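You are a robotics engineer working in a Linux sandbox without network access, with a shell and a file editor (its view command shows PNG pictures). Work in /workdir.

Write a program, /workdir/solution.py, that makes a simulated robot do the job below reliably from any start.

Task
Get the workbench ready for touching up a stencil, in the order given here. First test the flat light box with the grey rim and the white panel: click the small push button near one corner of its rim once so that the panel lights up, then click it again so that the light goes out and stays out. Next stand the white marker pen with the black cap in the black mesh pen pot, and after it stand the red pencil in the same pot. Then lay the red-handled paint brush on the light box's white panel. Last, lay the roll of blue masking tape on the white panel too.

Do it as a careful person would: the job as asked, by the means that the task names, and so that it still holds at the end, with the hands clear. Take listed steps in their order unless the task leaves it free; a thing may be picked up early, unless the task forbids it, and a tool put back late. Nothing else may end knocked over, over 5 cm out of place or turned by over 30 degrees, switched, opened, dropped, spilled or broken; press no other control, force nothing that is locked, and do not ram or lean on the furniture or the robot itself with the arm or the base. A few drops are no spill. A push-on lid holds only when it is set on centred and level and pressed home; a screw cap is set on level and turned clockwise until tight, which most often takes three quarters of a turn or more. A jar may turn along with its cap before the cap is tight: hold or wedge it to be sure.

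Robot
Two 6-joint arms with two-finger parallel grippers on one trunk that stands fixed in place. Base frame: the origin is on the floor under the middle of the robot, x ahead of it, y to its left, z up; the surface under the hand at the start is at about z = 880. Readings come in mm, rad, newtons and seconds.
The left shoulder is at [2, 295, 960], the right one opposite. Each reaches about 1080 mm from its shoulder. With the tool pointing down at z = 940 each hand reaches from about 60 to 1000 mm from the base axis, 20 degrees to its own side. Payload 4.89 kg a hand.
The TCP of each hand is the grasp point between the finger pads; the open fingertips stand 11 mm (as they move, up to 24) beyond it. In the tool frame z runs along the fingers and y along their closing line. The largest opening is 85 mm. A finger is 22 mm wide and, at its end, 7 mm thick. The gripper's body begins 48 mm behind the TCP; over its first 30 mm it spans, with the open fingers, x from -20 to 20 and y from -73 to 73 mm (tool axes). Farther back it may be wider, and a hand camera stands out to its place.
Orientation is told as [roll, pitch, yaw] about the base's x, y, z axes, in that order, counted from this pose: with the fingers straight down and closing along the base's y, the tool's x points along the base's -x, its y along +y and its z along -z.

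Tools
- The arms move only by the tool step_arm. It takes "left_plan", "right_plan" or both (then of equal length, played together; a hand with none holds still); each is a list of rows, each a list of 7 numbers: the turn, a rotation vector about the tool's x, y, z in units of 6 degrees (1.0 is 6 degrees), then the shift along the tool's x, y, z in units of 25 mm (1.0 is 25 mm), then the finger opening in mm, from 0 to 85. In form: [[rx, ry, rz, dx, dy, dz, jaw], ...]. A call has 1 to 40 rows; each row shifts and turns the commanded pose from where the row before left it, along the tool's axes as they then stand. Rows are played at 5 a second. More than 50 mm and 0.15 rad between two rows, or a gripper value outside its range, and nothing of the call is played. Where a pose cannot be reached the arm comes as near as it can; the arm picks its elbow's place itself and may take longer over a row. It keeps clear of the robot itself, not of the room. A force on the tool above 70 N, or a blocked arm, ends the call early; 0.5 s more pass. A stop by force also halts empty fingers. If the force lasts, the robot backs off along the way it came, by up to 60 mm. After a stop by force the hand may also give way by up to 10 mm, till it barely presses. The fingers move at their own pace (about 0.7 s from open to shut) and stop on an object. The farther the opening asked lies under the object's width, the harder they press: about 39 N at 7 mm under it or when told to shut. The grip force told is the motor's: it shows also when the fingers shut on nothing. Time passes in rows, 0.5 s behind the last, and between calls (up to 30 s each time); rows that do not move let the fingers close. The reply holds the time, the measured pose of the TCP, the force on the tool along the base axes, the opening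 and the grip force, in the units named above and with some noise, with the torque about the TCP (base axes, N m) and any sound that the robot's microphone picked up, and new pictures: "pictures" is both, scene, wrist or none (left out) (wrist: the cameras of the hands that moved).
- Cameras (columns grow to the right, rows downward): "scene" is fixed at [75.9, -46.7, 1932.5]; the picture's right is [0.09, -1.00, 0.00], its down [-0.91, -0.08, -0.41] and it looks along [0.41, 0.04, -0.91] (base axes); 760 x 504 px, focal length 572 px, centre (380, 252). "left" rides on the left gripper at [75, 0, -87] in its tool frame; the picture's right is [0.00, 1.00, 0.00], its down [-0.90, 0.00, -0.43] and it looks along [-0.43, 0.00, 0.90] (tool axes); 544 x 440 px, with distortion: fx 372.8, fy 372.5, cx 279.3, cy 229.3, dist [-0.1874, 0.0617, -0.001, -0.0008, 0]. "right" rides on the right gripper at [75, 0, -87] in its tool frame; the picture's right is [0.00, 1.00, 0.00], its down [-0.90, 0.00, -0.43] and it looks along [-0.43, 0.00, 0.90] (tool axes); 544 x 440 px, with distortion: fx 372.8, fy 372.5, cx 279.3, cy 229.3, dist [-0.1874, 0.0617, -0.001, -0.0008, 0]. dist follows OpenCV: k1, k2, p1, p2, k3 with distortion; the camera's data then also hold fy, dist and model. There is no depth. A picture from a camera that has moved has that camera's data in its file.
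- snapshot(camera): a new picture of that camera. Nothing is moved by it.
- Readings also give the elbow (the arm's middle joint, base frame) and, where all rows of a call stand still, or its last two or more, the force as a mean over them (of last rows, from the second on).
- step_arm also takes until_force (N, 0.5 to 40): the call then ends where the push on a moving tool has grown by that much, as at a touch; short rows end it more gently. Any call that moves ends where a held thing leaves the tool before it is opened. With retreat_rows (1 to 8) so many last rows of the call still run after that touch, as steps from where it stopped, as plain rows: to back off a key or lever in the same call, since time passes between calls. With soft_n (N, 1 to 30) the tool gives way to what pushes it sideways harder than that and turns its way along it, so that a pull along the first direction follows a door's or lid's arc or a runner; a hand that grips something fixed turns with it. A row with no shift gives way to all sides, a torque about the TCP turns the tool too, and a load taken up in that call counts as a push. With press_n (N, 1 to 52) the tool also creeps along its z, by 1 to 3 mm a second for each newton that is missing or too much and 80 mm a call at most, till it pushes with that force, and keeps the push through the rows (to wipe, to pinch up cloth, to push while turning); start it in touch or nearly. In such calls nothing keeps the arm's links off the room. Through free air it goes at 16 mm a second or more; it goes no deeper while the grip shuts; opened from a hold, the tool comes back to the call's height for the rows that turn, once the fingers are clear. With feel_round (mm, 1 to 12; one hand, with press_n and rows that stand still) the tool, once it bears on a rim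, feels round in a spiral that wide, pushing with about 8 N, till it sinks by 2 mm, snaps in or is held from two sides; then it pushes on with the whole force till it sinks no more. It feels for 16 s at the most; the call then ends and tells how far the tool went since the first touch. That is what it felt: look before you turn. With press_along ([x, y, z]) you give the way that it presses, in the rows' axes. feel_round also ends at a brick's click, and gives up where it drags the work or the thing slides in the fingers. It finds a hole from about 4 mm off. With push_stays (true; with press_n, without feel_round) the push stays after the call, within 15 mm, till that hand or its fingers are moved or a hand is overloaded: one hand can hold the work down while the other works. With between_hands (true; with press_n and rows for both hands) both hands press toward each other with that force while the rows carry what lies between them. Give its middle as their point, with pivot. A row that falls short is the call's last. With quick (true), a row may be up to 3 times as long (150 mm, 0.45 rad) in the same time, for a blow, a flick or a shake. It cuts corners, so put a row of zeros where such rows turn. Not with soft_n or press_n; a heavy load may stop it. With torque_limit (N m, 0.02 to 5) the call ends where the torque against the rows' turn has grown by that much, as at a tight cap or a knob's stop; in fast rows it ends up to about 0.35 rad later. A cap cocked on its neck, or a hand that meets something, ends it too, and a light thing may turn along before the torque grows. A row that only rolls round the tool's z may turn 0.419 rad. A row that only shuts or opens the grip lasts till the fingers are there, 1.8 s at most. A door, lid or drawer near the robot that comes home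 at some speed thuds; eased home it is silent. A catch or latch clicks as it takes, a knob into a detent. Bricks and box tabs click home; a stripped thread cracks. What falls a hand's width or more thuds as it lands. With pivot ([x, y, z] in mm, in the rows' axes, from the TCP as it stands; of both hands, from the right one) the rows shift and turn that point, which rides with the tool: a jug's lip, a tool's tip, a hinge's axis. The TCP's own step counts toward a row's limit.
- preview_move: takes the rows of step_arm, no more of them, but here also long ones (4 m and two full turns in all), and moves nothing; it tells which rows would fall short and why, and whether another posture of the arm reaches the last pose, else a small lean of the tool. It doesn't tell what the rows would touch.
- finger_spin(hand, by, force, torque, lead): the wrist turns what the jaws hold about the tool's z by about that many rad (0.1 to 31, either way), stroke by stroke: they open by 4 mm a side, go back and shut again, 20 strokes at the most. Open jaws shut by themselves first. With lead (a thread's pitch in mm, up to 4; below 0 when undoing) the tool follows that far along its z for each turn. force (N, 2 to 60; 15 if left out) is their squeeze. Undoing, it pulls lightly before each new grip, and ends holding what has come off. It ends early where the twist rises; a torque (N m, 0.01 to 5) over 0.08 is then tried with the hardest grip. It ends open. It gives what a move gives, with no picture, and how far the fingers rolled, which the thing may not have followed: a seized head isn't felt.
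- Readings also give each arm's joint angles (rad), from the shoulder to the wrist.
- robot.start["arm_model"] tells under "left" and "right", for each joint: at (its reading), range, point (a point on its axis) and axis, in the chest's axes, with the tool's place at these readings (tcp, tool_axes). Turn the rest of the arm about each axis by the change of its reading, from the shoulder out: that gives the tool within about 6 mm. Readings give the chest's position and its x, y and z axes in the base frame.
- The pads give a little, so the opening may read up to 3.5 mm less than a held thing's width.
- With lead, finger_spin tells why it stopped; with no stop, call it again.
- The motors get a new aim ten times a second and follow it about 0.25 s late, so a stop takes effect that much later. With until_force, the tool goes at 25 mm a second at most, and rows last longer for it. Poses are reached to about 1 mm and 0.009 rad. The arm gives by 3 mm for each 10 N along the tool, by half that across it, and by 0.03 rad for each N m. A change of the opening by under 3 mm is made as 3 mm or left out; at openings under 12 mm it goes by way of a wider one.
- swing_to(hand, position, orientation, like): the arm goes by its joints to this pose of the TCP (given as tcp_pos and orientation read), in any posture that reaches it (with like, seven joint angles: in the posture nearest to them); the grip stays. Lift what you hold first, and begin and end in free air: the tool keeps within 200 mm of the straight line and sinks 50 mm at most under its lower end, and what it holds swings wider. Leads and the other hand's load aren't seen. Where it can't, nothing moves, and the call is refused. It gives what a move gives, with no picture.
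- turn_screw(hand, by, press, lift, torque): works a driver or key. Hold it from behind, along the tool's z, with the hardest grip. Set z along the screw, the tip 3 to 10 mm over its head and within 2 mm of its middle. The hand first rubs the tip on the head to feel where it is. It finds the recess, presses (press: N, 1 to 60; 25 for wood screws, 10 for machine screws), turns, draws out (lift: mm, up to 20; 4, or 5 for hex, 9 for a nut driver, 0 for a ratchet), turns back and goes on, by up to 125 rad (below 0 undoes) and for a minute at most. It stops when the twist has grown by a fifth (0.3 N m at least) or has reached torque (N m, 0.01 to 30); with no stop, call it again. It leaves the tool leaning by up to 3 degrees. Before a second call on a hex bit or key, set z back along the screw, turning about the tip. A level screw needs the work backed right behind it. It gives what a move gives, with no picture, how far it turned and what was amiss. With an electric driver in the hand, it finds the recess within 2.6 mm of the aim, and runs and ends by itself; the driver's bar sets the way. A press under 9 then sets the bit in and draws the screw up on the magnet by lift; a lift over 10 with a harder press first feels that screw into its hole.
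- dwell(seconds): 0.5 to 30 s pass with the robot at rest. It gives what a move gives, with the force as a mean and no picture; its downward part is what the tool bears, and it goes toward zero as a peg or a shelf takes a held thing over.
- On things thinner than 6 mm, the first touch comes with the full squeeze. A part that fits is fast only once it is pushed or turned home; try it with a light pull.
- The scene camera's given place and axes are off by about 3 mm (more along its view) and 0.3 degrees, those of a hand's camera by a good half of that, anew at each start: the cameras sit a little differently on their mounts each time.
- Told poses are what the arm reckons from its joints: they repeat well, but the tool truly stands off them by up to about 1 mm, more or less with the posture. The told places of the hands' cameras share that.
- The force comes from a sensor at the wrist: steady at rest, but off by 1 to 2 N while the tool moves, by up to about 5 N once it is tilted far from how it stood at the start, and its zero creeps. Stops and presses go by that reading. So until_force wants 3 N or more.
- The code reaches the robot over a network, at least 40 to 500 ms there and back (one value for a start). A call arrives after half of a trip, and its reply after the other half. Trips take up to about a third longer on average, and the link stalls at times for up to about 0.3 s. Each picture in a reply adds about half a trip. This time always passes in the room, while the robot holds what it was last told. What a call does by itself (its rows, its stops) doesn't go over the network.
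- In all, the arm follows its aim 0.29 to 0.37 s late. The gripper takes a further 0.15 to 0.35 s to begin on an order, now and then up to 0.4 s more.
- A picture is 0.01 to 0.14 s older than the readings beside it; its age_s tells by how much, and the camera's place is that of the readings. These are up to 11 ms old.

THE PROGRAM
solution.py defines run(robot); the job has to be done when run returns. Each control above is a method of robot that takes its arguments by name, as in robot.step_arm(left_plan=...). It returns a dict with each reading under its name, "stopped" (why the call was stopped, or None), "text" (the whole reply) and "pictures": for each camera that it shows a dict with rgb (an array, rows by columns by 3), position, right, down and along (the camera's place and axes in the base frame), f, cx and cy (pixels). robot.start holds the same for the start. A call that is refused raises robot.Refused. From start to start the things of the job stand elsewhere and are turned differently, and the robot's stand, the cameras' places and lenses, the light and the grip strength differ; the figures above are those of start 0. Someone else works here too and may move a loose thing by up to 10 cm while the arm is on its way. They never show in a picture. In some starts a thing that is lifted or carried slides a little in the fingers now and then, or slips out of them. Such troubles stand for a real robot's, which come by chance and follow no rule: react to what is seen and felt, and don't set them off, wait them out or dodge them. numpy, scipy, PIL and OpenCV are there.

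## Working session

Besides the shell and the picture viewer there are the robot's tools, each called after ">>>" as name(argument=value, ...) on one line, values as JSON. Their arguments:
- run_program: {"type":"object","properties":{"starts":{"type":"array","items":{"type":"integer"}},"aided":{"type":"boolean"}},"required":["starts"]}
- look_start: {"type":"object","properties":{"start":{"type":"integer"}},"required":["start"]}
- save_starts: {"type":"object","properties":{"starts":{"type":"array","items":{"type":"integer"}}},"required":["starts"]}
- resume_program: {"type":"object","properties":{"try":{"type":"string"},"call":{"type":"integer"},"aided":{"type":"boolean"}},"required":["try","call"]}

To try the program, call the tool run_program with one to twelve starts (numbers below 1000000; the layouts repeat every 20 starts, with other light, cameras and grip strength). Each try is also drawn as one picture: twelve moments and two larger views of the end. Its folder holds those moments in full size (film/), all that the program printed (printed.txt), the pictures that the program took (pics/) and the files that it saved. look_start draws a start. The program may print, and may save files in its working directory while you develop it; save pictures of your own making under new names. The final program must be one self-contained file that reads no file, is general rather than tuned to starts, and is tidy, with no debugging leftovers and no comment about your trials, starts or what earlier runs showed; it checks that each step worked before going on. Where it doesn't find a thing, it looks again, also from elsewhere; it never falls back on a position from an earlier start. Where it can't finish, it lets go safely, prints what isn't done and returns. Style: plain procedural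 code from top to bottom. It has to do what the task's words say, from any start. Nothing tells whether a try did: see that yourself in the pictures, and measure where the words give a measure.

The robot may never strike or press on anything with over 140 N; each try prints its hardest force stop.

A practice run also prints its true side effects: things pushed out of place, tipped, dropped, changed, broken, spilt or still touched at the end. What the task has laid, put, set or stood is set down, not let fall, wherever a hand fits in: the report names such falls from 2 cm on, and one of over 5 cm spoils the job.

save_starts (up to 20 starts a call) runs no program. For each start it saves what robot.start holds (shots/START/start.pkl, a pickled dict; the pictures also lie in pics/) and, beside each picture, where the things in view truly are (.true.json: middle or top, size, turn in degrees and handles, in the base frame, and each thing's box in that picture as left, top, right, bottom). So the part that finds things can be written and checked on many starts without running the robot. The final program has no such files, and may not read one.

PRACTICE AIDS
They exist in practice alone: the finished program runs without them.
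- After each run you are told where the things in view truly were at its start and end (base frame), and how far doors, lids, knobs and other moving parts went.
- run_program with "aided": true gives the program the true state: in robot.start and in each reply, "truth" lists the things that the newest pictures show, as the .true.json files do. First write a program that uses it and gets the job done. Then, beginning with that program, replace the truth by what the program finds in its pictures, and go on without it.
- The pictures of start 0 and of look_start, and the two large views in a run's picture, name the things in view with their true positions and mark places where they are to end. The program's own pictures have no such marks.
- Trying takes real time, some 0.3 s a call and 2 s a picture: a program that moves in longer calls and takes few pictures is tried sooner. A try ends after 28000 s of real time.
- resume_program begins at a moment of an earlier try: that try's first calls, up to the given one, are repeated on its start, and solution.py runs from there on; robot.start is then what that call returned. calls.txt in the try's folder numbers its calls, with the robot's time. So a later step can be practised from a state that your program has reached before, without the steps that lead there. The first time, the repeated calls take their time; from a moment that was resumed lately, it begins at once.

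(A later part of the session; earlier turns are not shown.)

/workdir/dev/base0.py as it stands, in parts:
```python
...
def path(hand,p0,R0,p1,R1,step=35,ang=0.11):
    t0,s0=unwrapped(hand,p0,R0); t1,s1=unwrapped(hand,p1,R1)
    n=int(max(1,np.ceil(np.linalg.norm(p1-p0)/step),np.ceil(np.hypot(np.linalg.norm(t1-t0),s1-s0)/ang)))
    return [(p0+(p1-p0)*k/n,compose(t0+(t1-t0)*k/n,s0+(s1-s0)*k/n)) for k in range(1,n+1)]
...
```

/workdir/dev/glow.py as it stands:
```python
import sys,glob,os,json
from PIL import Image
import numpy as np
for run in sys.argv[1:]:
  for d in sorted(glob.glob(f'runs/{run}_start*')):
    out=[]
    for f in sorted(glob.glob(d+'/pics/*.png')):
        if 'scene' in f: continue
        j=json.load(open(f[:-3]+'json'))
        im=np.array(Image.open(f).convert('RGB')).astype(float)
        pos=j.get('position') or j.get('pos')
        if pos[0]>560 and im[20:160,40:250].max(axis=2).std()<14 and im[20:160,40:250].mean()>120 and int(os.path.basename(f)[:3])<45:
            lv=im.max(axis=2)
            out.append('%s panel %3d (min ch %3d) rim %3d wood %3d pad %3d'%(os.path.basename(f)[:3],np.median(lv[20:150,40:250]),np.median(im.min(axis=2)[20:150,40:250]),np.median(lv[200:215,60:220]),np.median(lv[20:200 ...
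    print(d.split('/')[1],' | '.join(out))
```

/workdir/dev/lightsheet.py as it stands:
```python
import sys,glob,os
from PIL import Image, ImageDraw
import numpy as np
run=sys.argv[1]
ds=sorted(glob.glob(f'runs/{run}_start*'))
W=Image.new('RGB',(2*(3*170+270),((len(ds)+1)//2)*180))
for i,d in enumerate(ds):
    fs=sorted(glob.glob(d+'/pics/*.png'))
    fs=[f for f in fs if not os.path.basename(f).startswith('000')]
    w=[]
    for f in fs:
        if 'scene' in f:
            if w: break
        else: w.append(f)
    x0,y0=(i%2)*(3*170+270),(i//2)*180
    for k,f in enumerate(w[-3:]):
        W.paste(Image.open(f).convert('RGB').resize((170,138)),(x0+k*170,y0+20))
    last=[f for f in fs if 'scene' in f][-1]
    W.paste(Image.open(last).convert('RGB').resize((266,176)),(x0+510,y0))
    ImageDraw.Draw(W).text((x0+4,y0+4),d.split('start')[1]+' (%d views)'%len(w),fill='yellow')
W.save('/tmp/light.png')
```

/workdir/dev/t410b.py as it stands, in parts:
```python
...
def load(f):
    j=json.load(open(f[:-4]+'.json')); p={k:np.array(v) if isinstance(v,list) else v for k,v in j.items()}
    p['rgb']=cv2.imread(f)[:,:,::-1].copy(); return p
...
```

View /tmp/light2.png

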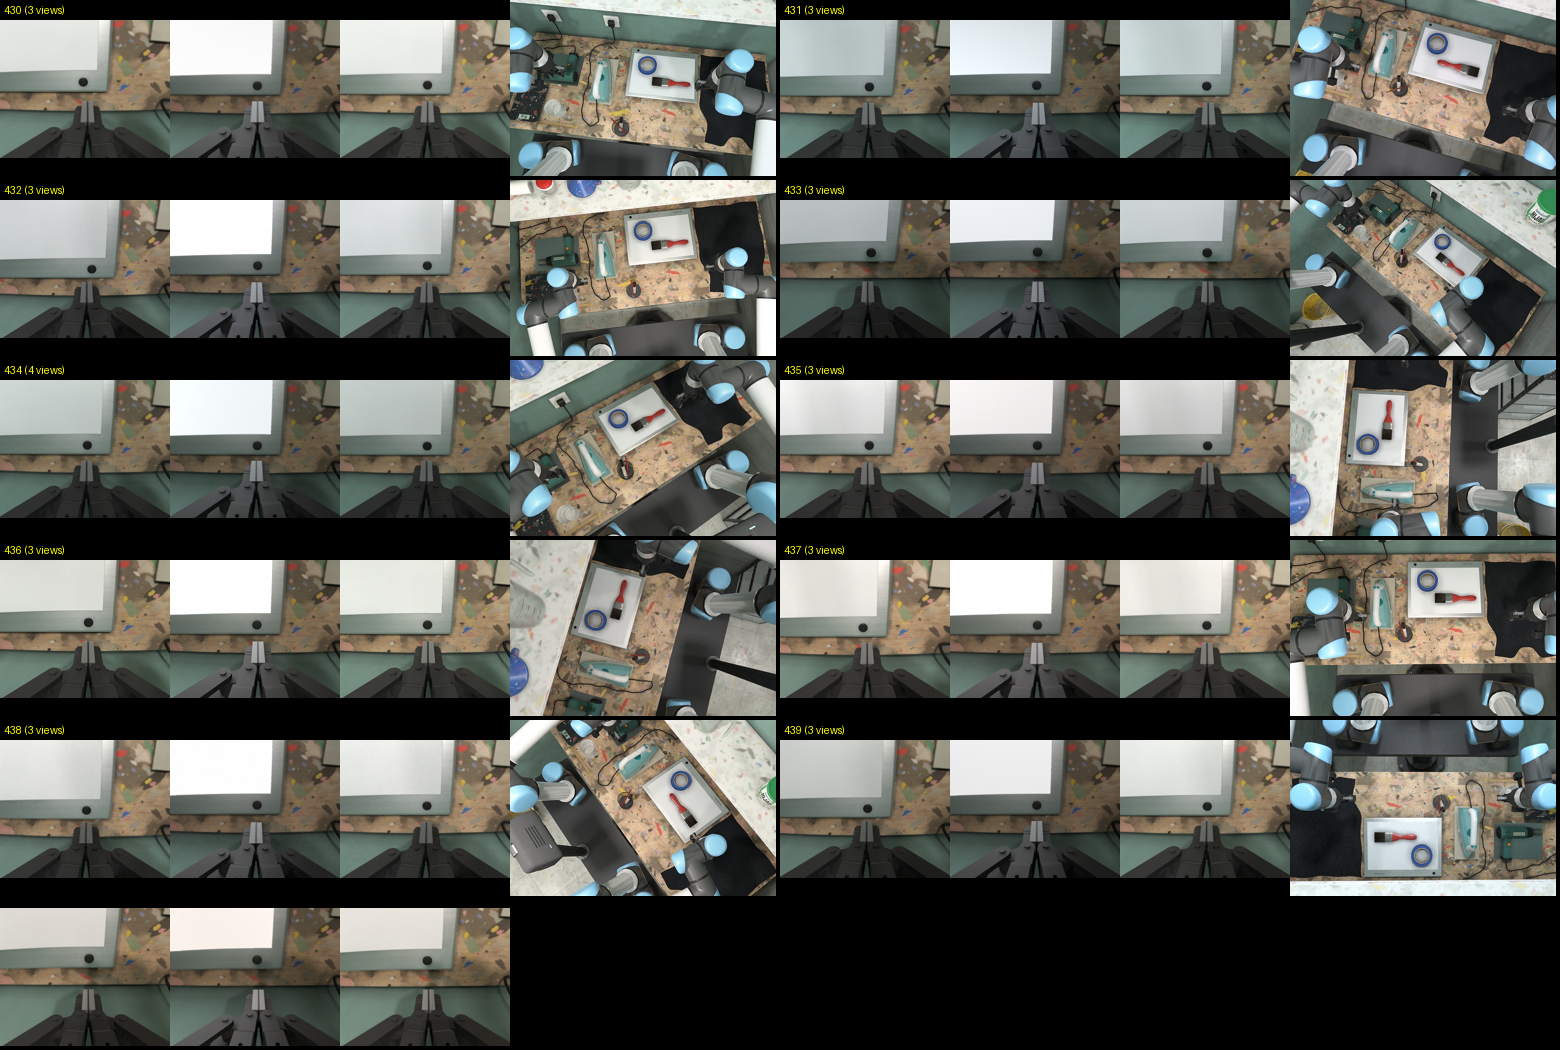

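>>> run_program(starts=[420,421,422,423,424,425,426,427,428,429])

```text
start 420: the program ran to its end; ended at 309 s after 127 calls; force stops 0; side effects: none; picture: runs/051_start420/film.png
truly, at the start (base frame, mm): light box power button middle [770.0, 55.0, 902.0], slid to -0.0 (shut 0.0, open 2.0); black marker middle [398.0, 5.0, 888.0], turned 90.0 degrees; pen pot middle [408.0, 91.0, 929.0], turned 87.0 degrees; pencil middle [306.0, -275.0, 884.0], turned 6.0 degrees; paint brush middle [273.0, -28.0, 888.0], turned -105.0 degrees; light box top top [621.0, -110.0, 902.0], turned 90.0 degrees; masking tape middle [274.0, 208.0, 906.0], turned 73.0 degrees; light box middle [630.0, -110.0, 891.0], turned 90.0 degrees; iron heat dial middle [540.0, 235.0, 967.0], turned to 0.0 degrees (shut 0.0, open 270.0); marker cap middle [448.0, 5.0, 888.0], turned 90.0 degrees; iron middle [555.0, 235.0, 964.0], turned 180.0 degrees
truly, at the end (base frame, mm): light box power button middle [770.0, 55.0, 902.0], slid to -0.0 (shut 0.0, open 2.0); black marker middle [422.0, 102.0, 945.0], turned 27.0 degrees; pen pot middle [408.0, 92.0, 929.0], turned 87.0 degrees; pencil middle [425.0, 90.0, 956.0], turned 16.0 degrees; paint brush middle [572.0, -150.0, 910.0], turned -90.0 degrees; light box top top [621.0, -110.0, 902.0], turned 90.0 degrees; masking tape middle [667.0, -10.0, 914.0], turned 86.0 degrees; iron heat dial middle [539.0, 235.0, 967.0], turned to 0.0 degrees (shut 0.0, open 270.0); mixing cup middle [345.0, 450.0, 928.0], turned 90.0 degrees; iron middle [554.0, 235.0, 964.0], turned -180.0 degrees; marker cap middle [438.0, 107.0, 993.0], turned 27.0 degrees; iron cord middle [573.0, 285.0, 903.0]; heat gun switch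 middle [609.0, 444.0, 932.0], slid to -0.0 (shut 0.0, open 12.0); heat gun middle [606.0, 506.0, 911.0], turned 90.0 degrees; ceramic iron rest middle [555.0, 235.0, 884.0], turned 90.0 degrees; stirring stick middle [270.0, 450.0, 882.0], turned 90.0 degrees
truly, parts that move: light box power button slides from 0 (shut) to 2 (open) mm: -0 at the start, -0 to 1.1 on the way, -0 at the end; iron heat dial turns from 0 (shut) to 270 (open) degrees: 0 at the start, 0 to 0 on the way, 0 at the end; heat gun switch slides from 0 (shut) to 12 (open) mm: -0 at the start, -0 to -0 on the way, -0 at the end
All steps are done.

start 421: the program ran to its end; ended at 298 s after 118 calls; force stops 0; side effects: none; picture: runs/051_start421/film.png
truly, at the start (base frame, mm): light box power button middle [820.0, -45.0, 902.0], slid to -0.0 (shut 0.0, open 2.0); black marker middle [448.0, -95.0, 888.0], turned 90.0 degrees; pen pot middle [430.0, 10.0, 929.0], turned 90.0 degrees; pencil middle [461.0, -283.0, 884.0], turned 111.0 degrees; paint brush middle [340.0, -150.0, 888.0], turned 90.0 degrees; light box top top [671.0, -210.0, 902.0], turned 90.0 degrees; masking tape middle [324.0, 108.0, 906.0], turned 73.0 degrees; iron heat dial middle [590.0, 135.0, 967.0], turned to 0.0 degrees (shut 0.0, open 270.0); marker cap middle [498.0, -95.0, 888.0], turned 90.0 degrees; iron middle [605.0, 135.0, 964.0], turned 180.0 degrees; light box middle [680.0, -210.0, 891.0], turned 90.0 degrees; mixing cup middle [395.0, 350.0, 928.0], turned 90.0 degrees; funnel middle [775.0, 110.0, 1492.0], turned -90.0 degrees; ceramic iron rest middle [605.0, 135.0, 884.0], turned 90.0 degrees
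truly, at the end (base frame, mm): light box power button middle [820.0, -45.0, 902.0], slid to -0.0 (shut 0.0, open 2.0); black marker middle [445.0, 6.0, 945.0], turned 18.0 degrees; pen pot middle [430.0, 10.0, 929.0], turned 90.0 degrees; pencil middle [447.0, 18.0, 956.0], turned 169.0 degrees; paint brush middle [622.0, -260.0, 910.0], turned 90.0 degrees; light box top top [671.0, -210.0, 902.0], turned 90.0 degrees; masking tape middle [717.0, -115.0, 914.0], turned 46.0 degrees; mixing cup middle [395.0, 350.0, 928.0], turned 90.0 degrees; stirring stick middle [320.0, 350.0, 882.0], turned 90.0 degrees; heat gun middle [656.0, 406.0, 911.0], turned 90.0 degrees; kitchen scale middle [425.0, 530.0, 889.0], turned -90.0 degrees; heat gun switch middle [659.0, 344.0, 932.0], slid to -0.0 (shut 0.0, open 12.0); iron heat dial middle [591.0, 136.0, 967.0], turned to 0.0 degrees (shut 0.0, open 270.0); iron cord middle [625.0, 188.0, 904.0]; iron middle [606.0, 136.0, 964.0], turned 180.0 degrees; steel plate for the heat gun middle [652.0, 420.0, 881.0], turned 90.0 degrees
truly, parts that move: light box power button slides from 0 (shut) to 2 (open) mm: -0 at the start, -0 to 1.6 on the way, -0 at the end; iron heat dial turns from 0 (shut) to 270 (open) degrees: 0 at the start, 0 to 0 on the way, 0 at the end; heat gun switch slides from 0 (shut) to 12 (open) mm: -0 at the start, -0 to -0 on the way, -0 at the end
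All steps are done.

start 422: the program ran to its end; ended at 354 s after 126 calls; force stops 0; side effects: none; picture: runs/051_start422/film.png
truly, at the start (base frame, mm): light box power button middle [770.0, 55.0, 902.0], slid to -0.0 (shut 0.0, open 2.0); black marker middle [398.0, 5.0, 888.0], turned 90.0 degrees; pen pot middle [400.0, 90.0, 929.0], turned -21.0 degrees; pencil middle [397.0, -223.0, 884.0], turned 84.0 degrees; paint brush middle [280.0, -37.0, 888.0], turned 98.0 degrees; light box top top [621.0, -110.0, 902.0], turned 90.0 degrees; masking tape middle [274.0, 208.0, 906.0], turned 73.0 degrees; iron heat dial middle [540.0, 235.0, 967.0], turned to 0.0 degrees (shut 0.0, open 270.0); marker cap middle [448.0, 5.0, 888.0], turned 90.0 degrees; iron middle [555.0, 235.0, 964.0], turned 180.0 degrees; funnel middle [725.0, 210.0, 1492.0], turned -90.0 degrees; ceramic iron rest middle [555.0, 235.0, 884.0], turned 90.0 degrees; iron cord middle [570.0, 295.0, 901.0]
truly, at the end (base frame, mm): light box power button middle [770.0, 55.0, 902.0], slid to -0.0 (shut 0.0, open 2.0); black marker middle [416.0, 93.0, 945.0], turned 3.0 degrees; pen pot middle [400.0, 90.0, 929.0], turned -21.0 degrees; pencil middle [414.0, 81.0, 955.0], turned 175.0 degrees; paint brush middle [572.0, -156.0, 910.0], turned 89.0 degrees; light box top top [621.0, -110.0, 902.0], turned 90.0 degrees; masking tape middle [667.0, -11.0, 914.0], turned 71.0 degrees; iron heat dial middle [537.0, 235.0, 967.0], turned to 0.0 degrees (shut 0.0, open 270.0); mixing cup middle [345.0, 450.0, 928.0], turned 90.0 degrees; iron middle [552.0, 235.0, 964.0], turned -179.0 degrees; iron cord middle [571.0, 285.0, 904.0]; marker cap middle [433.0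, 95.0, 993.0], turned 3.0 degrees; heat gun switch middle [609.0, 444.0, 932.0], slid to -0.0 (shut 0.0, open 12.0); heat gun middle [606.0, 506.0, 911.0], turned 90.0 degrees; ceramic iron rest middle [555.0, 235.0, 884.0], turned 90.0 degrees; stirring stick middle [270.0, 450.0, 882.0], turned 90.0 degrees
truly, parts that move: light box power button slides from 0 (shut) to 2 (open) mm: -0 at the start, -0 to 1.2 on the way, -0 at the end; iron heat dial turns from 0 (shut) to 270 (open) degrees: 0 at the start, 0 to 0 on the way, 0 at the end; heat gun switch slides from 0 (shut) to 12 (open) mm: -0 at the start, -0 to -0 on the way, -0 at the end; kitchen scale tare button slides from 0 (shut) to 2 (open) mm: -0 at the start, -0 to -0 on the way, -0 at the end
All steps are done.

start 423: the program ran to its end; ended at 295 s after 113 calls; force stops 0; side effects: none; picture: runs/051_start423/film.png
truly, at the start (base frame, mm): light box power button middle [820.0, 105.0, 902.0], slid to -0.0 (shut 0.0, open 2.0); black marker middle [448.0, 55.0, 888.0], turned 90.0 degrees; pen pot middle [348.0, 144.0, 929.0], turned -98.0 degrees; pencil middle [420.0, -180.0, 884.0], turned 90.0 degrees; paint brush middle [347.0, -91.0, 888.0], turned -81.0 degrees; light box top top [671.0, -60.0, 902.0], turned 90.0 degrees; masking tape middle [324.0, 258.0, 906.0], turned 73.0 degrees; marker cap middle [498.0, 55.0, 888.0], turned 90.0 degrees; light box middle [680.0, -60.0, 891.0], turned 90.0 degrees; iron heat dial middle [590.0, 285.0, 967.0], turned to 0.0 degrees (shut 0.0, open 270.0); iron middle [605.0, 285.0, 964.0], turned 180.0 degrees
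truly, at the end (base frame, mm): light box power button middle [820.0, 105.0, 902.0], slid to -0.0 (shut 0.0, open 2.0); black marker middle [362.0, 151.0, 945.0], turned 24.0 degrees; pen pot middle [348.0, 144.0, 929.0], turned -98.0 degrees; pencil middle [364.0, 138.0, 955.0], turned -176.0 degrees; paint brush middle [624.0, -101.0, 910.0], turned -91.0 degrees; light box top top [671.0, -60.0, 902.0], turned 90.0 degrees; masking tape middle [719.0, 39.0, 914.0], turned 90.0 degrees; marker cap middle [379.0, 156.0, 993.0], turned 24.0 degrees; iron heat dial middle [590.0, 285.0, 967.0], turned to 0.0 degrees (shut 0.0, open 270.0); mixing cup middle [395.0, 500.0, 928.0], turned 90.0 degrees; iron middle [605.0, 285.0, 964.0], turned 180.0 degrees; iron cord middle [625.0, 342.0, 902.0]; stirring stick middle [320.0, 500.0, 882.0], turned 90.0 degrees; ceramic iron rest middle [605.0, 285.0, 884.0], turned 90.0 degrees; spare black shirt panel middle [579.0, -485.0, 880.0], its own corners [[843.0, -686.0, 880.0], [848.0, -288.0, 880.0], [314.0, -313.0, 880.0], [314.0, -650.0, 880.0]], 100% lying open; heat gun switch middle [659.0, 494.0, 932.0], slid to -0.0 (shut 0.0, open 12.0)
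truly, parts that move: light box power button slides from 0 (shut) to 2 (open) mm: -0 at the start, -0 to 1.6 on the way, -0 at the end; iron heat dial turns from 0 (shut) to 270 (open) degrees: 0 at the start, 0 to 0 on the way, 0 at the end; heat gun switch slides from 0 (shut) to 12 (open) mm: -0 at the start, -0 to -0 on the way, -0 at the end; kitchen scale tare button slides from 0 (shut) to 2 (open) mm: -0 at the start, -0 to -0 on the way, -0 at the end
All steps are done.

start 424: the program ran to its end; ended at 314 s after 127 calls; force stops 0; side effects: none; picture: runs/051_start424/film.png
truly, at the start (base frame, mm): light box power button middle [770.0, 55.0, 902.0], slid to -0.0 (shut 0.0, open 2.0); black marker middle [398.0, 5.0, 888.0], turned 90.0 degrees; pen pot middle [380.0, 110.0, 929.0], turned 90.0 degrees; pencil middle [389.0, -193.0, 884.0], turned -128.0 degrees; paint brush middle [290.0, -50.0, 888.0], turned 90.0 degrees; light box top top [621.0, -110.0, 902.0], turned 90.0 degrees; masking tape middle [277.0, 201.0, 904.0], turned 77.0 degrees; iron heat dial middle [540.0, 235.0, 967.0], turned to 0.0 degrees (shut 0.0, open 270.0); iron middle [555.0, 235.0, 964.0], turned 180.0 degrees; tub of green ink middle [725.0, -320.0, 1471.0], turned -90.0 degrees; marker cap middle [448.0, 5.0, 888.0], turned 90.0 degrees; ceramic iron rest middle [555.0, 235.0, 884.0], turned 90.0 degrees; iron cord middle [569.0, 293.0, 901.0]; light box middle [630.0, -110.0, 891.0], turned 90.0 degrees; mixing cup middle [345.0, 450.0, 928.0], turned 90.0 degrees; iron plug middle [838.0, 210.0, 1060.0], turned -90.0 degrees
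truly, at the end (base frame, mm): light box power button middle [770.0, 55.0, 902.0], slid to -0.0 (shut 0.0, open 2.0); black marker middle [395.0, 113.0, 945.0], turned 24.0 degrees; pen pot middle [380.0, 110.0, 929.0], turned 90.0 degrees; pencil middle [387.0, 124.0, 955.0], turned -123.0 degrees; paint brush middle [574.0, -158.0, 910.0], turned 90.0 degrees; light box top top [621.0, -110.0, 902.0], turned 90.0 degrees; masking tape middle [671.0, -11.0, 914.0], turned 74.0 degrees; iron heat dial middle [543.0, 239.0, 967.0], turned to 0.0 degrees (shut 0.0, open 270.0); mixing cup middle [345.0, 450.0, 928.0], turned 90.0 degrees; marker cap middle [412.0, 116.0, 993.0], turned 24.0 degrees; iron middle [558.0, 239.0, 964.0], turned 178.0 degrees; iron cord middle [563.0, 287.0, 902.0]; heat gun switch middle [609.0, 444.0, 932.0], slid to -0.0 (shut 0.0, open 12.0); heat gun middle [606.0, 506.0, 911.0], turned 90.0 degrees; ceramic iron rest middle [555.0, 235.0, 884.0], turned 90.0 degrees; stirring stick middle [270.0, 450.0, 882.0], turned 90.0 degrees
truly, parts that move: light box power button slides from 0 (shut) to 2 (open) mm: -0 at the start, -0 to 1.6 on the way, -0 at the end; iron heat dial turns from 0 (shut) to 270 (open) degrees: 0 at the start, 0 to 0 on the way, 0 at the end; heat gun switch slides from 0 (shut) to 12 (open) mm: -0 at the start, -0 to -0 on the way, -0 at the end; kitchen scale tare button slides from 0 (shut) to 2 (open) mm: -0 at the start, -0 to -0 on the way, -0 at the end
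All steps are done.

start 425: the program ran to its end; ended at 322 s after 129 calls; force stops 0; side effects: none; picture: runs/051_start425/film.png
truly, at the start (base frame, mm): light box power button middle [720.0, 105.0, 902.0], slid to -0.0 (shut 0.0, open 2.0); black marker middle [348.0, 55.0, 888.0], turned 90.0 degrees; pen pot middle [304.0, 128.0, 929.0], turned -165.0 degrees; pencil middle [307.0, -61.0, 884.0], turned 105.0 degrees; paint brush middle [218.0, -75.0, 888.0], turned -83.0 degrees; light box top top [571.0, -60.0, 902.0], turned 90.0 degrees; masking tape middle [225.0, 261.0, 905.0], turned 72.0 degrees; iron heat dial middle [490.0, 285.0, 967.0], turned to 0.0 degrees (shut 0.0, open 270.0); iron middle [505.0, 286.0, 964.0], turned 180.0 degrees; iron cord middle [521.0, 346.0, 901.0]; funnel middle [675.0, 260.0, 1492.0], turned -90.0 degrees; ceramic iron rest middle [505.0, 285.0, 884.0], turned 90.0 degrees; heat gun switch middle [558.0, 494.0, 932.0], slid to -0.0 (shut 0.0, open 12.0); iron plug middle [788.0, 260.0, 1060.0], turned -90.0 degrees; light box middle [580.0, -60.0, 891.0], turned 90.0 degrees; heat gun middle [556.0, 557.0, 911.0], turned 90.0 degrees
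truly, at the end (base frame, mm): light box power button middle [720.0, 105.0, 902.0], slid to -0.0 (shut 0.0, open 2.0); black marker middle [315.0, 128.0, 944.0], turned 10.0 degrees; pen pot middle [304.0, 128.0, 929.0], turned -165.0 degrees; pencil middle [317.0, 115.0, 956.0], turned 168.0 degrees; paint brush middle [522.0, -101.0, 910.0], turned -91.0 degrees; light box top top [571.0, -60.0, 902.0], turned 90.0 degrees; masking tape middle [618.0, 36.0, 914.0], turned 74.0 degrees; iron heat dial middle [490.0, 286.0, 967.0], turned to 0.0 degrees (shut 0.0, open 270.0); iron middle [505.0, 286.0, 964.0], turned 180.0 degrees; iron cord middle [519.0, 336.0, 906.0]; ceramic iron rest middle [505.0, 285.0, 884.0], turned 90.0 degrees; marker cap middle [336.0, 130.0, 990.0], turned 10.0 degrees; mixing cup middle [295.0, 500.0, 928.0], turned 90.0 degrees; spare black shirt panel middle [479.0, -485.0, 880.0], its own corners [[743.0, -685.0, 880.0], [748.0, -287.0, 880.0], [214.0, -313.0, 880.0], [214.0, -650.0, 880.0]], 100% lying open; heat gun middle [556.0, 557.0, 911.0], turned 90.0 degrees; stirring stick middle [220.0, 500.0, 882.0], turned 90.0 degrees
truly, parts that move: light box power button slides from 0 (shut) to 2 (open) mm: -0 at the start, -0 to 2 on the way, -0 at the end; iron heat dial turns from 0 (shut) to 270 (open) degrees: 0 at the start, 0 to 0 on the way, 0 at the end; heat gun switch slides from 0 (shut) to 12 (open) mm: -0 at the start, -0 to -0 on the way, -0 at the end
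All steps are done.

start 426: the program ran to its end; ended at 307 s after 116 calls; force stops 0; side effects: none; picture: runs/051_start426/film.png
truly, at the start (base frame, mm): light box power button middle [770.0, 55.0, 902.0], slid to -0.0 (shut 0.0, open 2.0); black marker middle [398.0, 5.0, 888.0], turned 90.0 degrees; pen pot middle [380.0, 110.0, 929.0], turned 90.0 degrees; pencil middle [391.0, -158.0, 884.0], turned -75.0 degrees; paint brush middle [280.0, -137.0, 888.0], turned -91.0 degrees; light box top top [621.0, -110.0, 902.0], turned 90.0 degrees; masking tape middle [274.0, 208.0, 906.0], turned 73.0 degrees; iron heat dial middle [540.0, 235.0, 967.0], turned to 0.0 degrees (shut 0.0, open 270.0); iron middle [555.0, 235.0, 964.0], turned 180.0 degrees; ceramic iron rest middle [555.0, 235.0, 884.0], turned 90.0 degrees; tub of green ink middle [725.0, -320.0, 1471.0], turned -90.0 degrees; marker cap middle [448.0, 5.0, 888.0], turned 90.0 degrees; light box middle [630.0, -110.0, 891.0], turned 90.0 degrees; iron cord middle [570.0, 295.0, 901.0]; iron plug middle [838.0, 210.0, 1060.0], turned -90.0 degrees; mixing cup middle [345.0, 450.0, 928.0], turned 90.0 degrees
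truly, at the end (base frame, mm): light box power button middle [770.0, 55.0, 902.0], slid to -0.0 (shut 0.0, open 2.0); black marker middle [396.0, 107.0, 945.0], turned 4.0 degrees; pen pot middle [380.0, 110.0, 929.0], turned 90.0 degrees; pencil middle [374.0, 139.0, 968.0], turned -81.0 degrees; paint brush middle [575.0, -152.0, 910.0], turned -91.0 degrees; light box top top [621.0, -110.0, 902.0], turned 90.0 degrees; masking tape middle [670.0, -10.0, 914.0], turned 74.0 degrees; iron heat dial middle [539.0, 235.0, 967.0], turned to 0.0 degrees (shut 0.0, open 270.0); mixing cup middle [345.0, 450.0, 928.0], turned 90.0 degrees; iron middle [554.0, 235.0, 964.0], turned 180.0 degrees; marker cap middle [412.0, 107.0, 993.0], turned 4.0 degrees; iron cord middle [573.0, 288.0, 903.0]; heat gun switch middle [609.0, 444.0, 932.0], slid to -0.0 (shut 0.0, open 12.0); heat gun middle [606.0, 506.0, 911.0], turned 90.0 degrees; ceramic iron rest middle [555.0, 235.0, 884.0], turned 90.0 degrees; stirring stick middle [270.0, 450.0, 882.0], turned 90.0 degrees
truly, parts that move: light box power button slides from 0 (shut) to 2 (open) mm: -0 at the start, -0 to 1 on the way, -0 at the end; iron heat dial turns from 0 (shut) to 270 (open) degrees: 0 at the start, 0 to 0 on the way, 0 at the end; heat gun switch slides from 0 (shut) to 12 (open) mm: -0 at the start, -0 to -0 on the way, -0 at the end; kitchen scale tare button slides from 0 (shut) to 2 (open) mm: -0 at the start, -0 to -0 on the way, -0 at the end
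All steps are done.

start 427: the program ran to its end; ended at 310 s after 115 calls; force stops 0; side effects: none; picture: runs/051_start427/film.png
truly, at the start (base frame, mm): light box power button middle [820.0, -45.0, 902.0], slid to -0.0 (shut 0.0, open 2.0); black marker middle [448.0, -95.0, 888.0], turned 90.0 degrees; pen pot middle [430.0, -25.0, 929.0], turned -97.0 degrees; pencil middle [382.0, -367.0, 884.0], turned 6.0 degrees; paint brush middle [303.0, -92.0, 888.0], turned 83.0 degrees; light box top top [671.0, -210.0, 902.0], turned 90.0 degrees; masking tape middle [324.0, 108.0, 906.0], turned 73.0 degrees; iron heat dial middle [590.0, 136.0, 967.0], turned to 0.0 degrees (shut 0.0, open 270.0); iron middle [605.0, 136.0, 964.0], turned 180.0 degrees; iron cord middle [620.0, 196.0, 901.0]; ceramic iron rest middle [605.0, 135.0, 884.0], turned 90.0 degrees; mixing cup middle [395.0, 350.0, 928.0], turned 90.0 degrees; marker cap middle [498.0, -95.0, 888.0], turned 90.0 degrees; light box middle [680.0, -210.0, 891.0], turned 90.0 degrees; heat gun switch middle [658.0, 344.0, 932.0], slid to -0.0 (shut 0.0, open 12.0); stirring stick middle [320.0, 350.0, 882.0], turned 90.0 degrees
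truly, at the end (base frame, mm): light box power button middle [820.0, -45.0, 902.0], slid to -0.0 (shut 0.0, open 2.0); black marker middle [445.0, -17.0, 945.0], turned 27.0 degrees; pen pot middle [430.0, -25.0, 929.0], turned -97.0 degrees; pencil middle [447.0, -30.0, 956.0], turned 8.0 degrees; paint brush middle [623.0, -257.0, 910.0], turned 91.0 degrees; light box top top [671.0, -210.0, 902.0], turned 90.0 degrees; masking tape middle [717.0, -114.0, 914.0], turned 43.0 degrees; mixing cup middle [395.0, 350.0, 928.0], turned 90.0 degrees; stirring stick middle [320.0, 350.0, 882.0], turned 90.0 degrees; heat gun middle [656.0, 407.0, 911.0], turned 90.0 degrees; heat gun switch middle [658.0, 344.0, 932.0], slid to -0.0 (shut 0.0, open 12.0); iron heat dial middle [588.0, 136.0, 967.0], turned to 0.0 degrees (shut 0.0, open 270.0); iron cord middle [619.0, 186.0, 906.0]; iron middle [603.0, 136.0, 964.0], turned 180.0 degrees; steel plate for the heat gun middle [652.0, 420.0, 881.0], turned 90.0 degrees; marker cap middle [460.0, -11.0, 993.0], turned 27.0 degrees
truly, parts that move: light box power button slides from 0 (shut) to 2 (open) mm: -0 at the start, -0 to 2 on the way, -0 at the end; iron heat dial turns from 0 (shut) to 270 (open) degrees: 0 at the start, 0 to 0 on the way, 0 at the end; heat gun switch slides from 0 (shut) to 12 (open) mm: -0 at the start, -0 to -0 on the way, -0 at the end
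All steps are done.

start 428: the program ran to its end; ended at 303 s after 124 calls; force stops 0; side effects: none; picture: runs/051_start428/film.png
truly, at the start (base frame, mm): light box power button middle [720.0, 5.0, 902.0], slid to -0.0 (shut 0.0, open 2.0); black marker middle [348.0, -45.0, 888.0], turned 90.0 degrees; pen pot middle [330.0, 60.0, 929.0], turned 90.0 degrees; pencil middle [191.0, -178.0, 884.0], turned -87.0 degrees; paint brush middle [271.0, -196.0, 888.0], turned -85.0 degrees; light box top top [571.0, -160.0, 902.0], turned 90.0 degrees; masking tape middle [224.0, 158.0, 906.0], turned 73.0 degrees; iron heat dial middle [490.0, 185.0, 967.0], turned to 0.0 degrees (shut 0.0, open 270.0); tub of green ink middle [675.0, -370.0, 1471.0], turned -90.0 degrees; iron middle [505.0, 185.0, 964.0], turned 180.0 degrees; lid middle [675.0, -370.0, 1511.0], turned -90.0 degrees; ceramic iron rest middle [505.0, 185.0, 884.0], turned 90.0 degrees; iron cord middle [520.0, 245.0, 901.0]; iron plug middle [788.0, 160.0, 1060.0], turned -90.0 degrees; marker cap middle [398.0, -45.0, 888.0], turned 90.0 degrees; light box middle [580.0, -160.0, 891.0], turned 90.0 degrees
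truly, at the end (base frame, mm): light box power button middle [720.0, 5.0, 902.0], slid to -0.0 (shut 0.0, open 2.0); black marker middle [346.0, 59.0, 945.0], turned 31.0 degrees; pen pot middle [330.0, 60.0, 929.0], turned 90.0 degrees; pencil middle [339.0, 73.0, 955.0], turned -146.0 degrees; paint brush middle [524.0, -203.0, 910.0], turned -90.0 degrees; light box top top [571.0, -160.0, 902.0], turned 90.0 degrees; masking tape middle [620.0, -61.0, 914.0], turned 75.0 degrees; iron heat dial middle [490.0, 185.0, 967.0], turned to 0.0 degrees (shut 0.0, open 270.0); heat gun switch middle [559.0, 394.0, 932.0], slid to -0.0 (shut 0.0, open 12.0); mixing cup middle [295.0, 400.0, 928.0], turned 90.0 degrees; heat gun middle [556.0, 456.0, 911.0], turned 90.0 degrees; iron cord middle [528.0, 242.0, 902.0]; iron middle [505.0, 185.0, 964.0], turned 180.0 degrees; ceramic iron rest middle [505.0, 185.0, 884.0], turned 90.0 degrees; steel plate for the heat gun middle [552.0, 470.0, 881.0], turned 90.0 degrees; marker cap middle [363.0, 62.0, 993.0], turned 31.0 degrees
truly, parts that move: light box power button slides from 0 (shut) to 2 (open) mm: -0 at the start, -0 to 1.5 on the way, -0 at the end; iron heat dial turns from 0 (shut) to 270 (open) degrees: 0 at the start, 0 to 0 on the way, 0 at the end; heat gun switch slides from 0 (shut) to 12 (open) mm: -0 at the start, -0 to -0 on the way, -0 at the end; kitchen scale tare button slides from 0 (shut) to 2 (open) mm: -0 at the start, -0 to -0 on the way, -0 at the end
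All steps are done.

start 429: the program ran to its end; ended at 314 s after 118 calls; force stops 0; side effects: none; picture: runs/051_start429/film.png
truly, at the start (base frame, mm): light box power button middle [720.0, 105.0, 902.0], slid to -0.0 (shut 0.0, open 2.0); black marker middle [348.0, 55.0, 888.0], turned 90.0 degrees; pen pot middle [271.0, 138.0, 929.0], turned 90.0 degrees; pencil middle [370.0, -89.0, 884.0], turned 98.0 degrees; paint brush middle [229.0, -49.0, 888.0], turned -83.0 degrees; light box top top [571.0, -60.0, 902.0], turned 90.0 degrees; masking tape middle [225.0, 261.0, 905.0], turned 72.0 degrees; light box middle [580.0, -60.0, 891.0], turned 90.0 degrees; iron heat dial middle [490.0, 285.0, 967.0], turned to 0.0 degrees (shut 0.0, open 270.0); marker cap middle [398.0, 55.0, 888.0], turned 90.0 degrees; iron middle [505.0, 285.0, 964.0], turned 180.0 degrees; iron cord middle [522.0, 346.0, 901.0]; ceramic iron rest middle [505.0, 285.0, 884.0], turned 90.0 degrees
truly, at the end (base frame, mm): light box power button middle [720.0, 105.0, 902.0], slid to -0.0 (shut 0.0, open 2.0); black marker middle [289.0, 137.0, 946.0], turned 7.0 degrees; pen pot middle [271.0, 138.0, 929.0], turned 90.0 degrees; pencil middle [287.0, 149.0, 957.0], turned 172.0 degrees; paint brush middle [525.0, -104.0, 910.0], turned -90.0 degrees; light box top top [571.0, -60.0, 902.0], turned 90.0 degrees; masking tape middle [618.0, 40.0, 914.0], turned 61.0 degrees; iron heat dial middle [490.0, 285.0, 967.0], turned to 0.0 degrees (shut 0.0, open 270.0); iron middle [505.0, 285.0, 964.0], turned 180.0 degrees; iron cord middle [524.0, 340.0, 902.0]; ceramic iron rest middle [505.0, 285.0, 884.0], turned 90.0 degrees; marker cap middle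 [303.0, 135.0, 994.0], turned 7.0 degrees; mixing cup middle [295.0, 500.0, 928.0], turned 90.0 degrees; spare black shirt panel middle [479.0, -485.0, 880.0], its own corners [[743.0, -686.0, 880.0], [748.0, -288.0, 880.0], [214.0, -313.0, 880.0], [214.0, -650.0, 880.0]], 100% lying open; heat gun middle [556.0, 556.0, 911.0], turned 90.0 degrees; stirring stick middle [220.0, 500.0, 882.0], turned 90.0 degrees
truly, parts that move: light box power button slides from 0 (shut) to 2 (open) mm: -0 at the start, -0 to 1.5 on the way, -0 at the end; iron heat dial turns from 0 (shut) to 270 (open) degrees: 0 at the start, 0 to 0 on the way, 0 at the end; heat gun switch slides from 0 (shut) to 12 (open) mm: -0 at the start, -0 to -0 on the way, -0 at the end; kitchen scale tare button slides from 0 (shut) to 2 (open) mm: -0 at the start, -0 to -0 on the way, -0 at the end
All steps are done.
```

```bash
cd /workdir && python3 dev/glow.py 051; python3 dev/lightsheet.py 051; for d in runs/050_start* runs/051_start*; do echo -n "$(basename $d): "; ls $d/pics | grep png | tail -n +4 | sed -E 's/[0-9]+_(.).*/\1/' | tr -d '\n'; echo; done; cmp solution.py dev/final_v6.py && cmp solution.py runs/051_start429/solution.py && echo same
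```

```text
051_start420 010 panel 216 (min ch 209) rim 130 wood 127 pad  92 | 016 panel 255 (min ch 254) rim 113 wood 103 pad 157 | 023 panel 221 (min ch 213) rim 135 wood 131 pad  95
051_start421 
051_start422 010 panel 225 (min ch 220) rim 144 wood 139 pad  98 | 016 panel 253 (min ch 250) rim 114 wood 102 pad 155 | 023 panel 228 (min ch 223) rim 144 wood 139 pad 101
051_start423 010 panel 215 (min ch 208) rim 135 wood 135 pad 113 | 016 panel 255 (min ch 254) rim 104 wood  96 pad 151 | 023 panel 216 (min ch 209) rim 137 wood 137 pad 115
051_start424 010 panel 228 (min ch 221) rim 141 wood 136 pad  99 | 016 panel 255 (min ch 255) rim 115 wood 103 pad 158 | 023 panel 250 (min ch 243) rim 154 wood 149 pad 107
051_start425 009 panel 207 (min ch 201) rim 132 wood 139 pad 110 | 015 panel 242 (min ch 239) rim  97 wood  96 pad 142 | 022 panel 199 (min ch 193) rim 125 wood 133 pad 106
051_start426 009 panel 255 (min ch 252) rim 157 wood 160 pad 112 | 015 panel 255 (min ch 254) rim 128 wood 120 pad 173 | 022 panel 255 (min ch 251) rim 158 wood 161 pad 111
051_start427 
051_start428 009 panel 219 (min ch 206) rim 137 wood 118 pad 108 | 015 panel 255 (min ch 253) rim 110 wood  88 pad 155 | 022 panel 220 (min ch 207) rim 136 wood 116 pad 109
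051_start429 010 panel 203 (min ch 197) rim 129 wood 124 pad 106 | 016 panel 249 (min ch 247) rim 105 wood  92 pad 151 | 023 panel 184 (min ch 179) rim 115 wood 110 pad  95
050_start430: sslllsrrllssrrllssrrsrslllsls
050_start431: sslllsrrllssrrllssrrsrslllsls
050_start432: sslllsrrllssrrllssrrsrslllsls
050_start433: sslllsrrllsssrrrrllssrrsrslllsls
050_start434: ssllllsrrrllssrrllssrrsrslllsls
050_start435: sslllsrrllssrrllssrrrrrsrrsrslllsls
050_start436: sslllsrrllssrrllssrrsrslllsls
050_start437: sslllsrrllssrrlllssrrsrslllsls
050_start438: sslllsrrllssrrrrrrrllssrrrrrsrslllsls
050_start439: sslllsrrllssrrllssrrsrslllsls
051_start420: sslllsrrllssrrrrrllssrrsrsllllsls
051_start421: ssrrrsrrrllssrrllssrrsrslllsls
051_start422: sslllsrrllssrrrrllssrrsrslllsls
051_start423: sslllsrrllssrrllssrrsrslllsls
051_start424: sslllsrrllssrrllssrrrrrsrslllsls
051_start425: sslllsrrrlllssrrrrrllssrrsrslllsls
051_start426: sslllsrrllssrrllssrrsrslllsls
051_start427: ssrrrsrrllssrrllssrrsrslllsls
051_start428: sslllsrrrllsssrrrllssrrsrslllsls
051_start429: sslllsrrrllssrrllssrrsrslllsls
same
```

View /tmp/light.png

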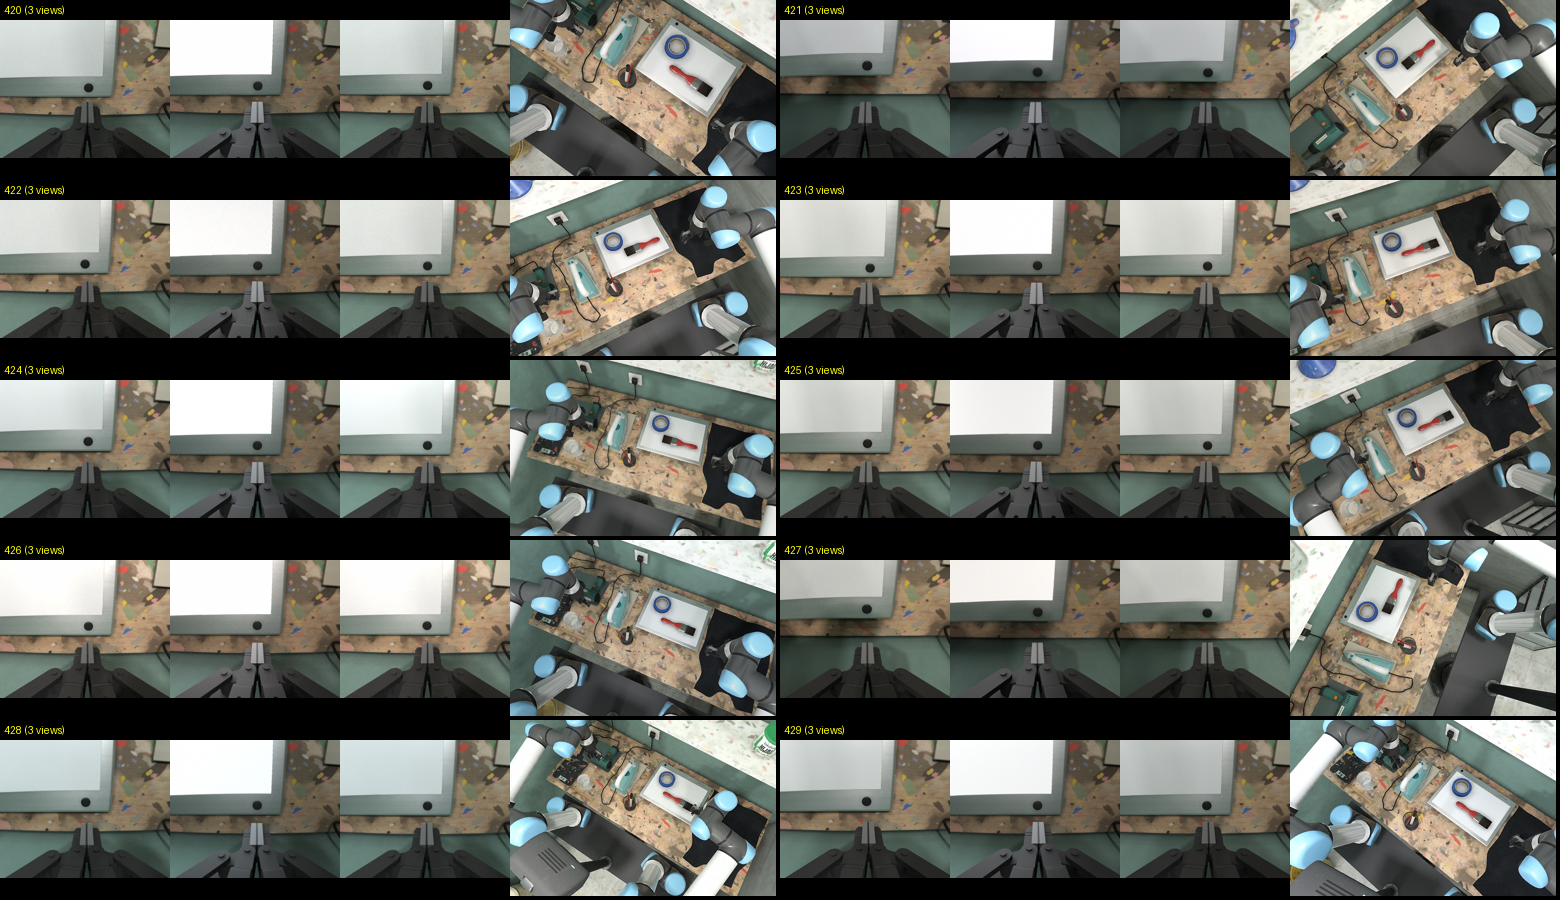

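```bash
cd /workdir && cat > dev/rrsheet.py <<'EOF'
import sys,glob,os,json
from PIL import Image, ImageDraw
rows=[]
for d in sorted(glob.glob('runs/050_start*')+glob.glob('runs/051_start*')):
    fs=sorted(glob.glob(d+'/pics/*.png'))[3:]
    cur=[];groups=[]
    for f in fs:
        if 'right' in f: cur.append(f)
        else:
            if cur: groups.append(cur)
            cur=[]
    for i,g in enumerate(groups):
        if len(g)>=4:
            if d.endswith('435'): g=g+groups[i+1]
            rows.append((d[-3:],g))
W=Image.new('RGB',(7*220,len(rows)*180))
for i,(n,g) in enumerate(rows):
    for k,f in enumerate(g[:7]):
        W.paste(Image.open(f).convert('RGB').resize((218,176)),(k*220,i*180))
        z=json.load(open(f[:-3]+'json'))['position']
        ImageDraw.Draw(W).text((k*220+3,i*180+3),'%s %s %s'%(n,os.path.basename(f)[:3],[round(v) for v in z]),fill='yellow')
W.save('/tmp/rr.png'); print(W.size)
EOF
python3 dev/rrsheet.py
```

```text
(1540, 1440)
```

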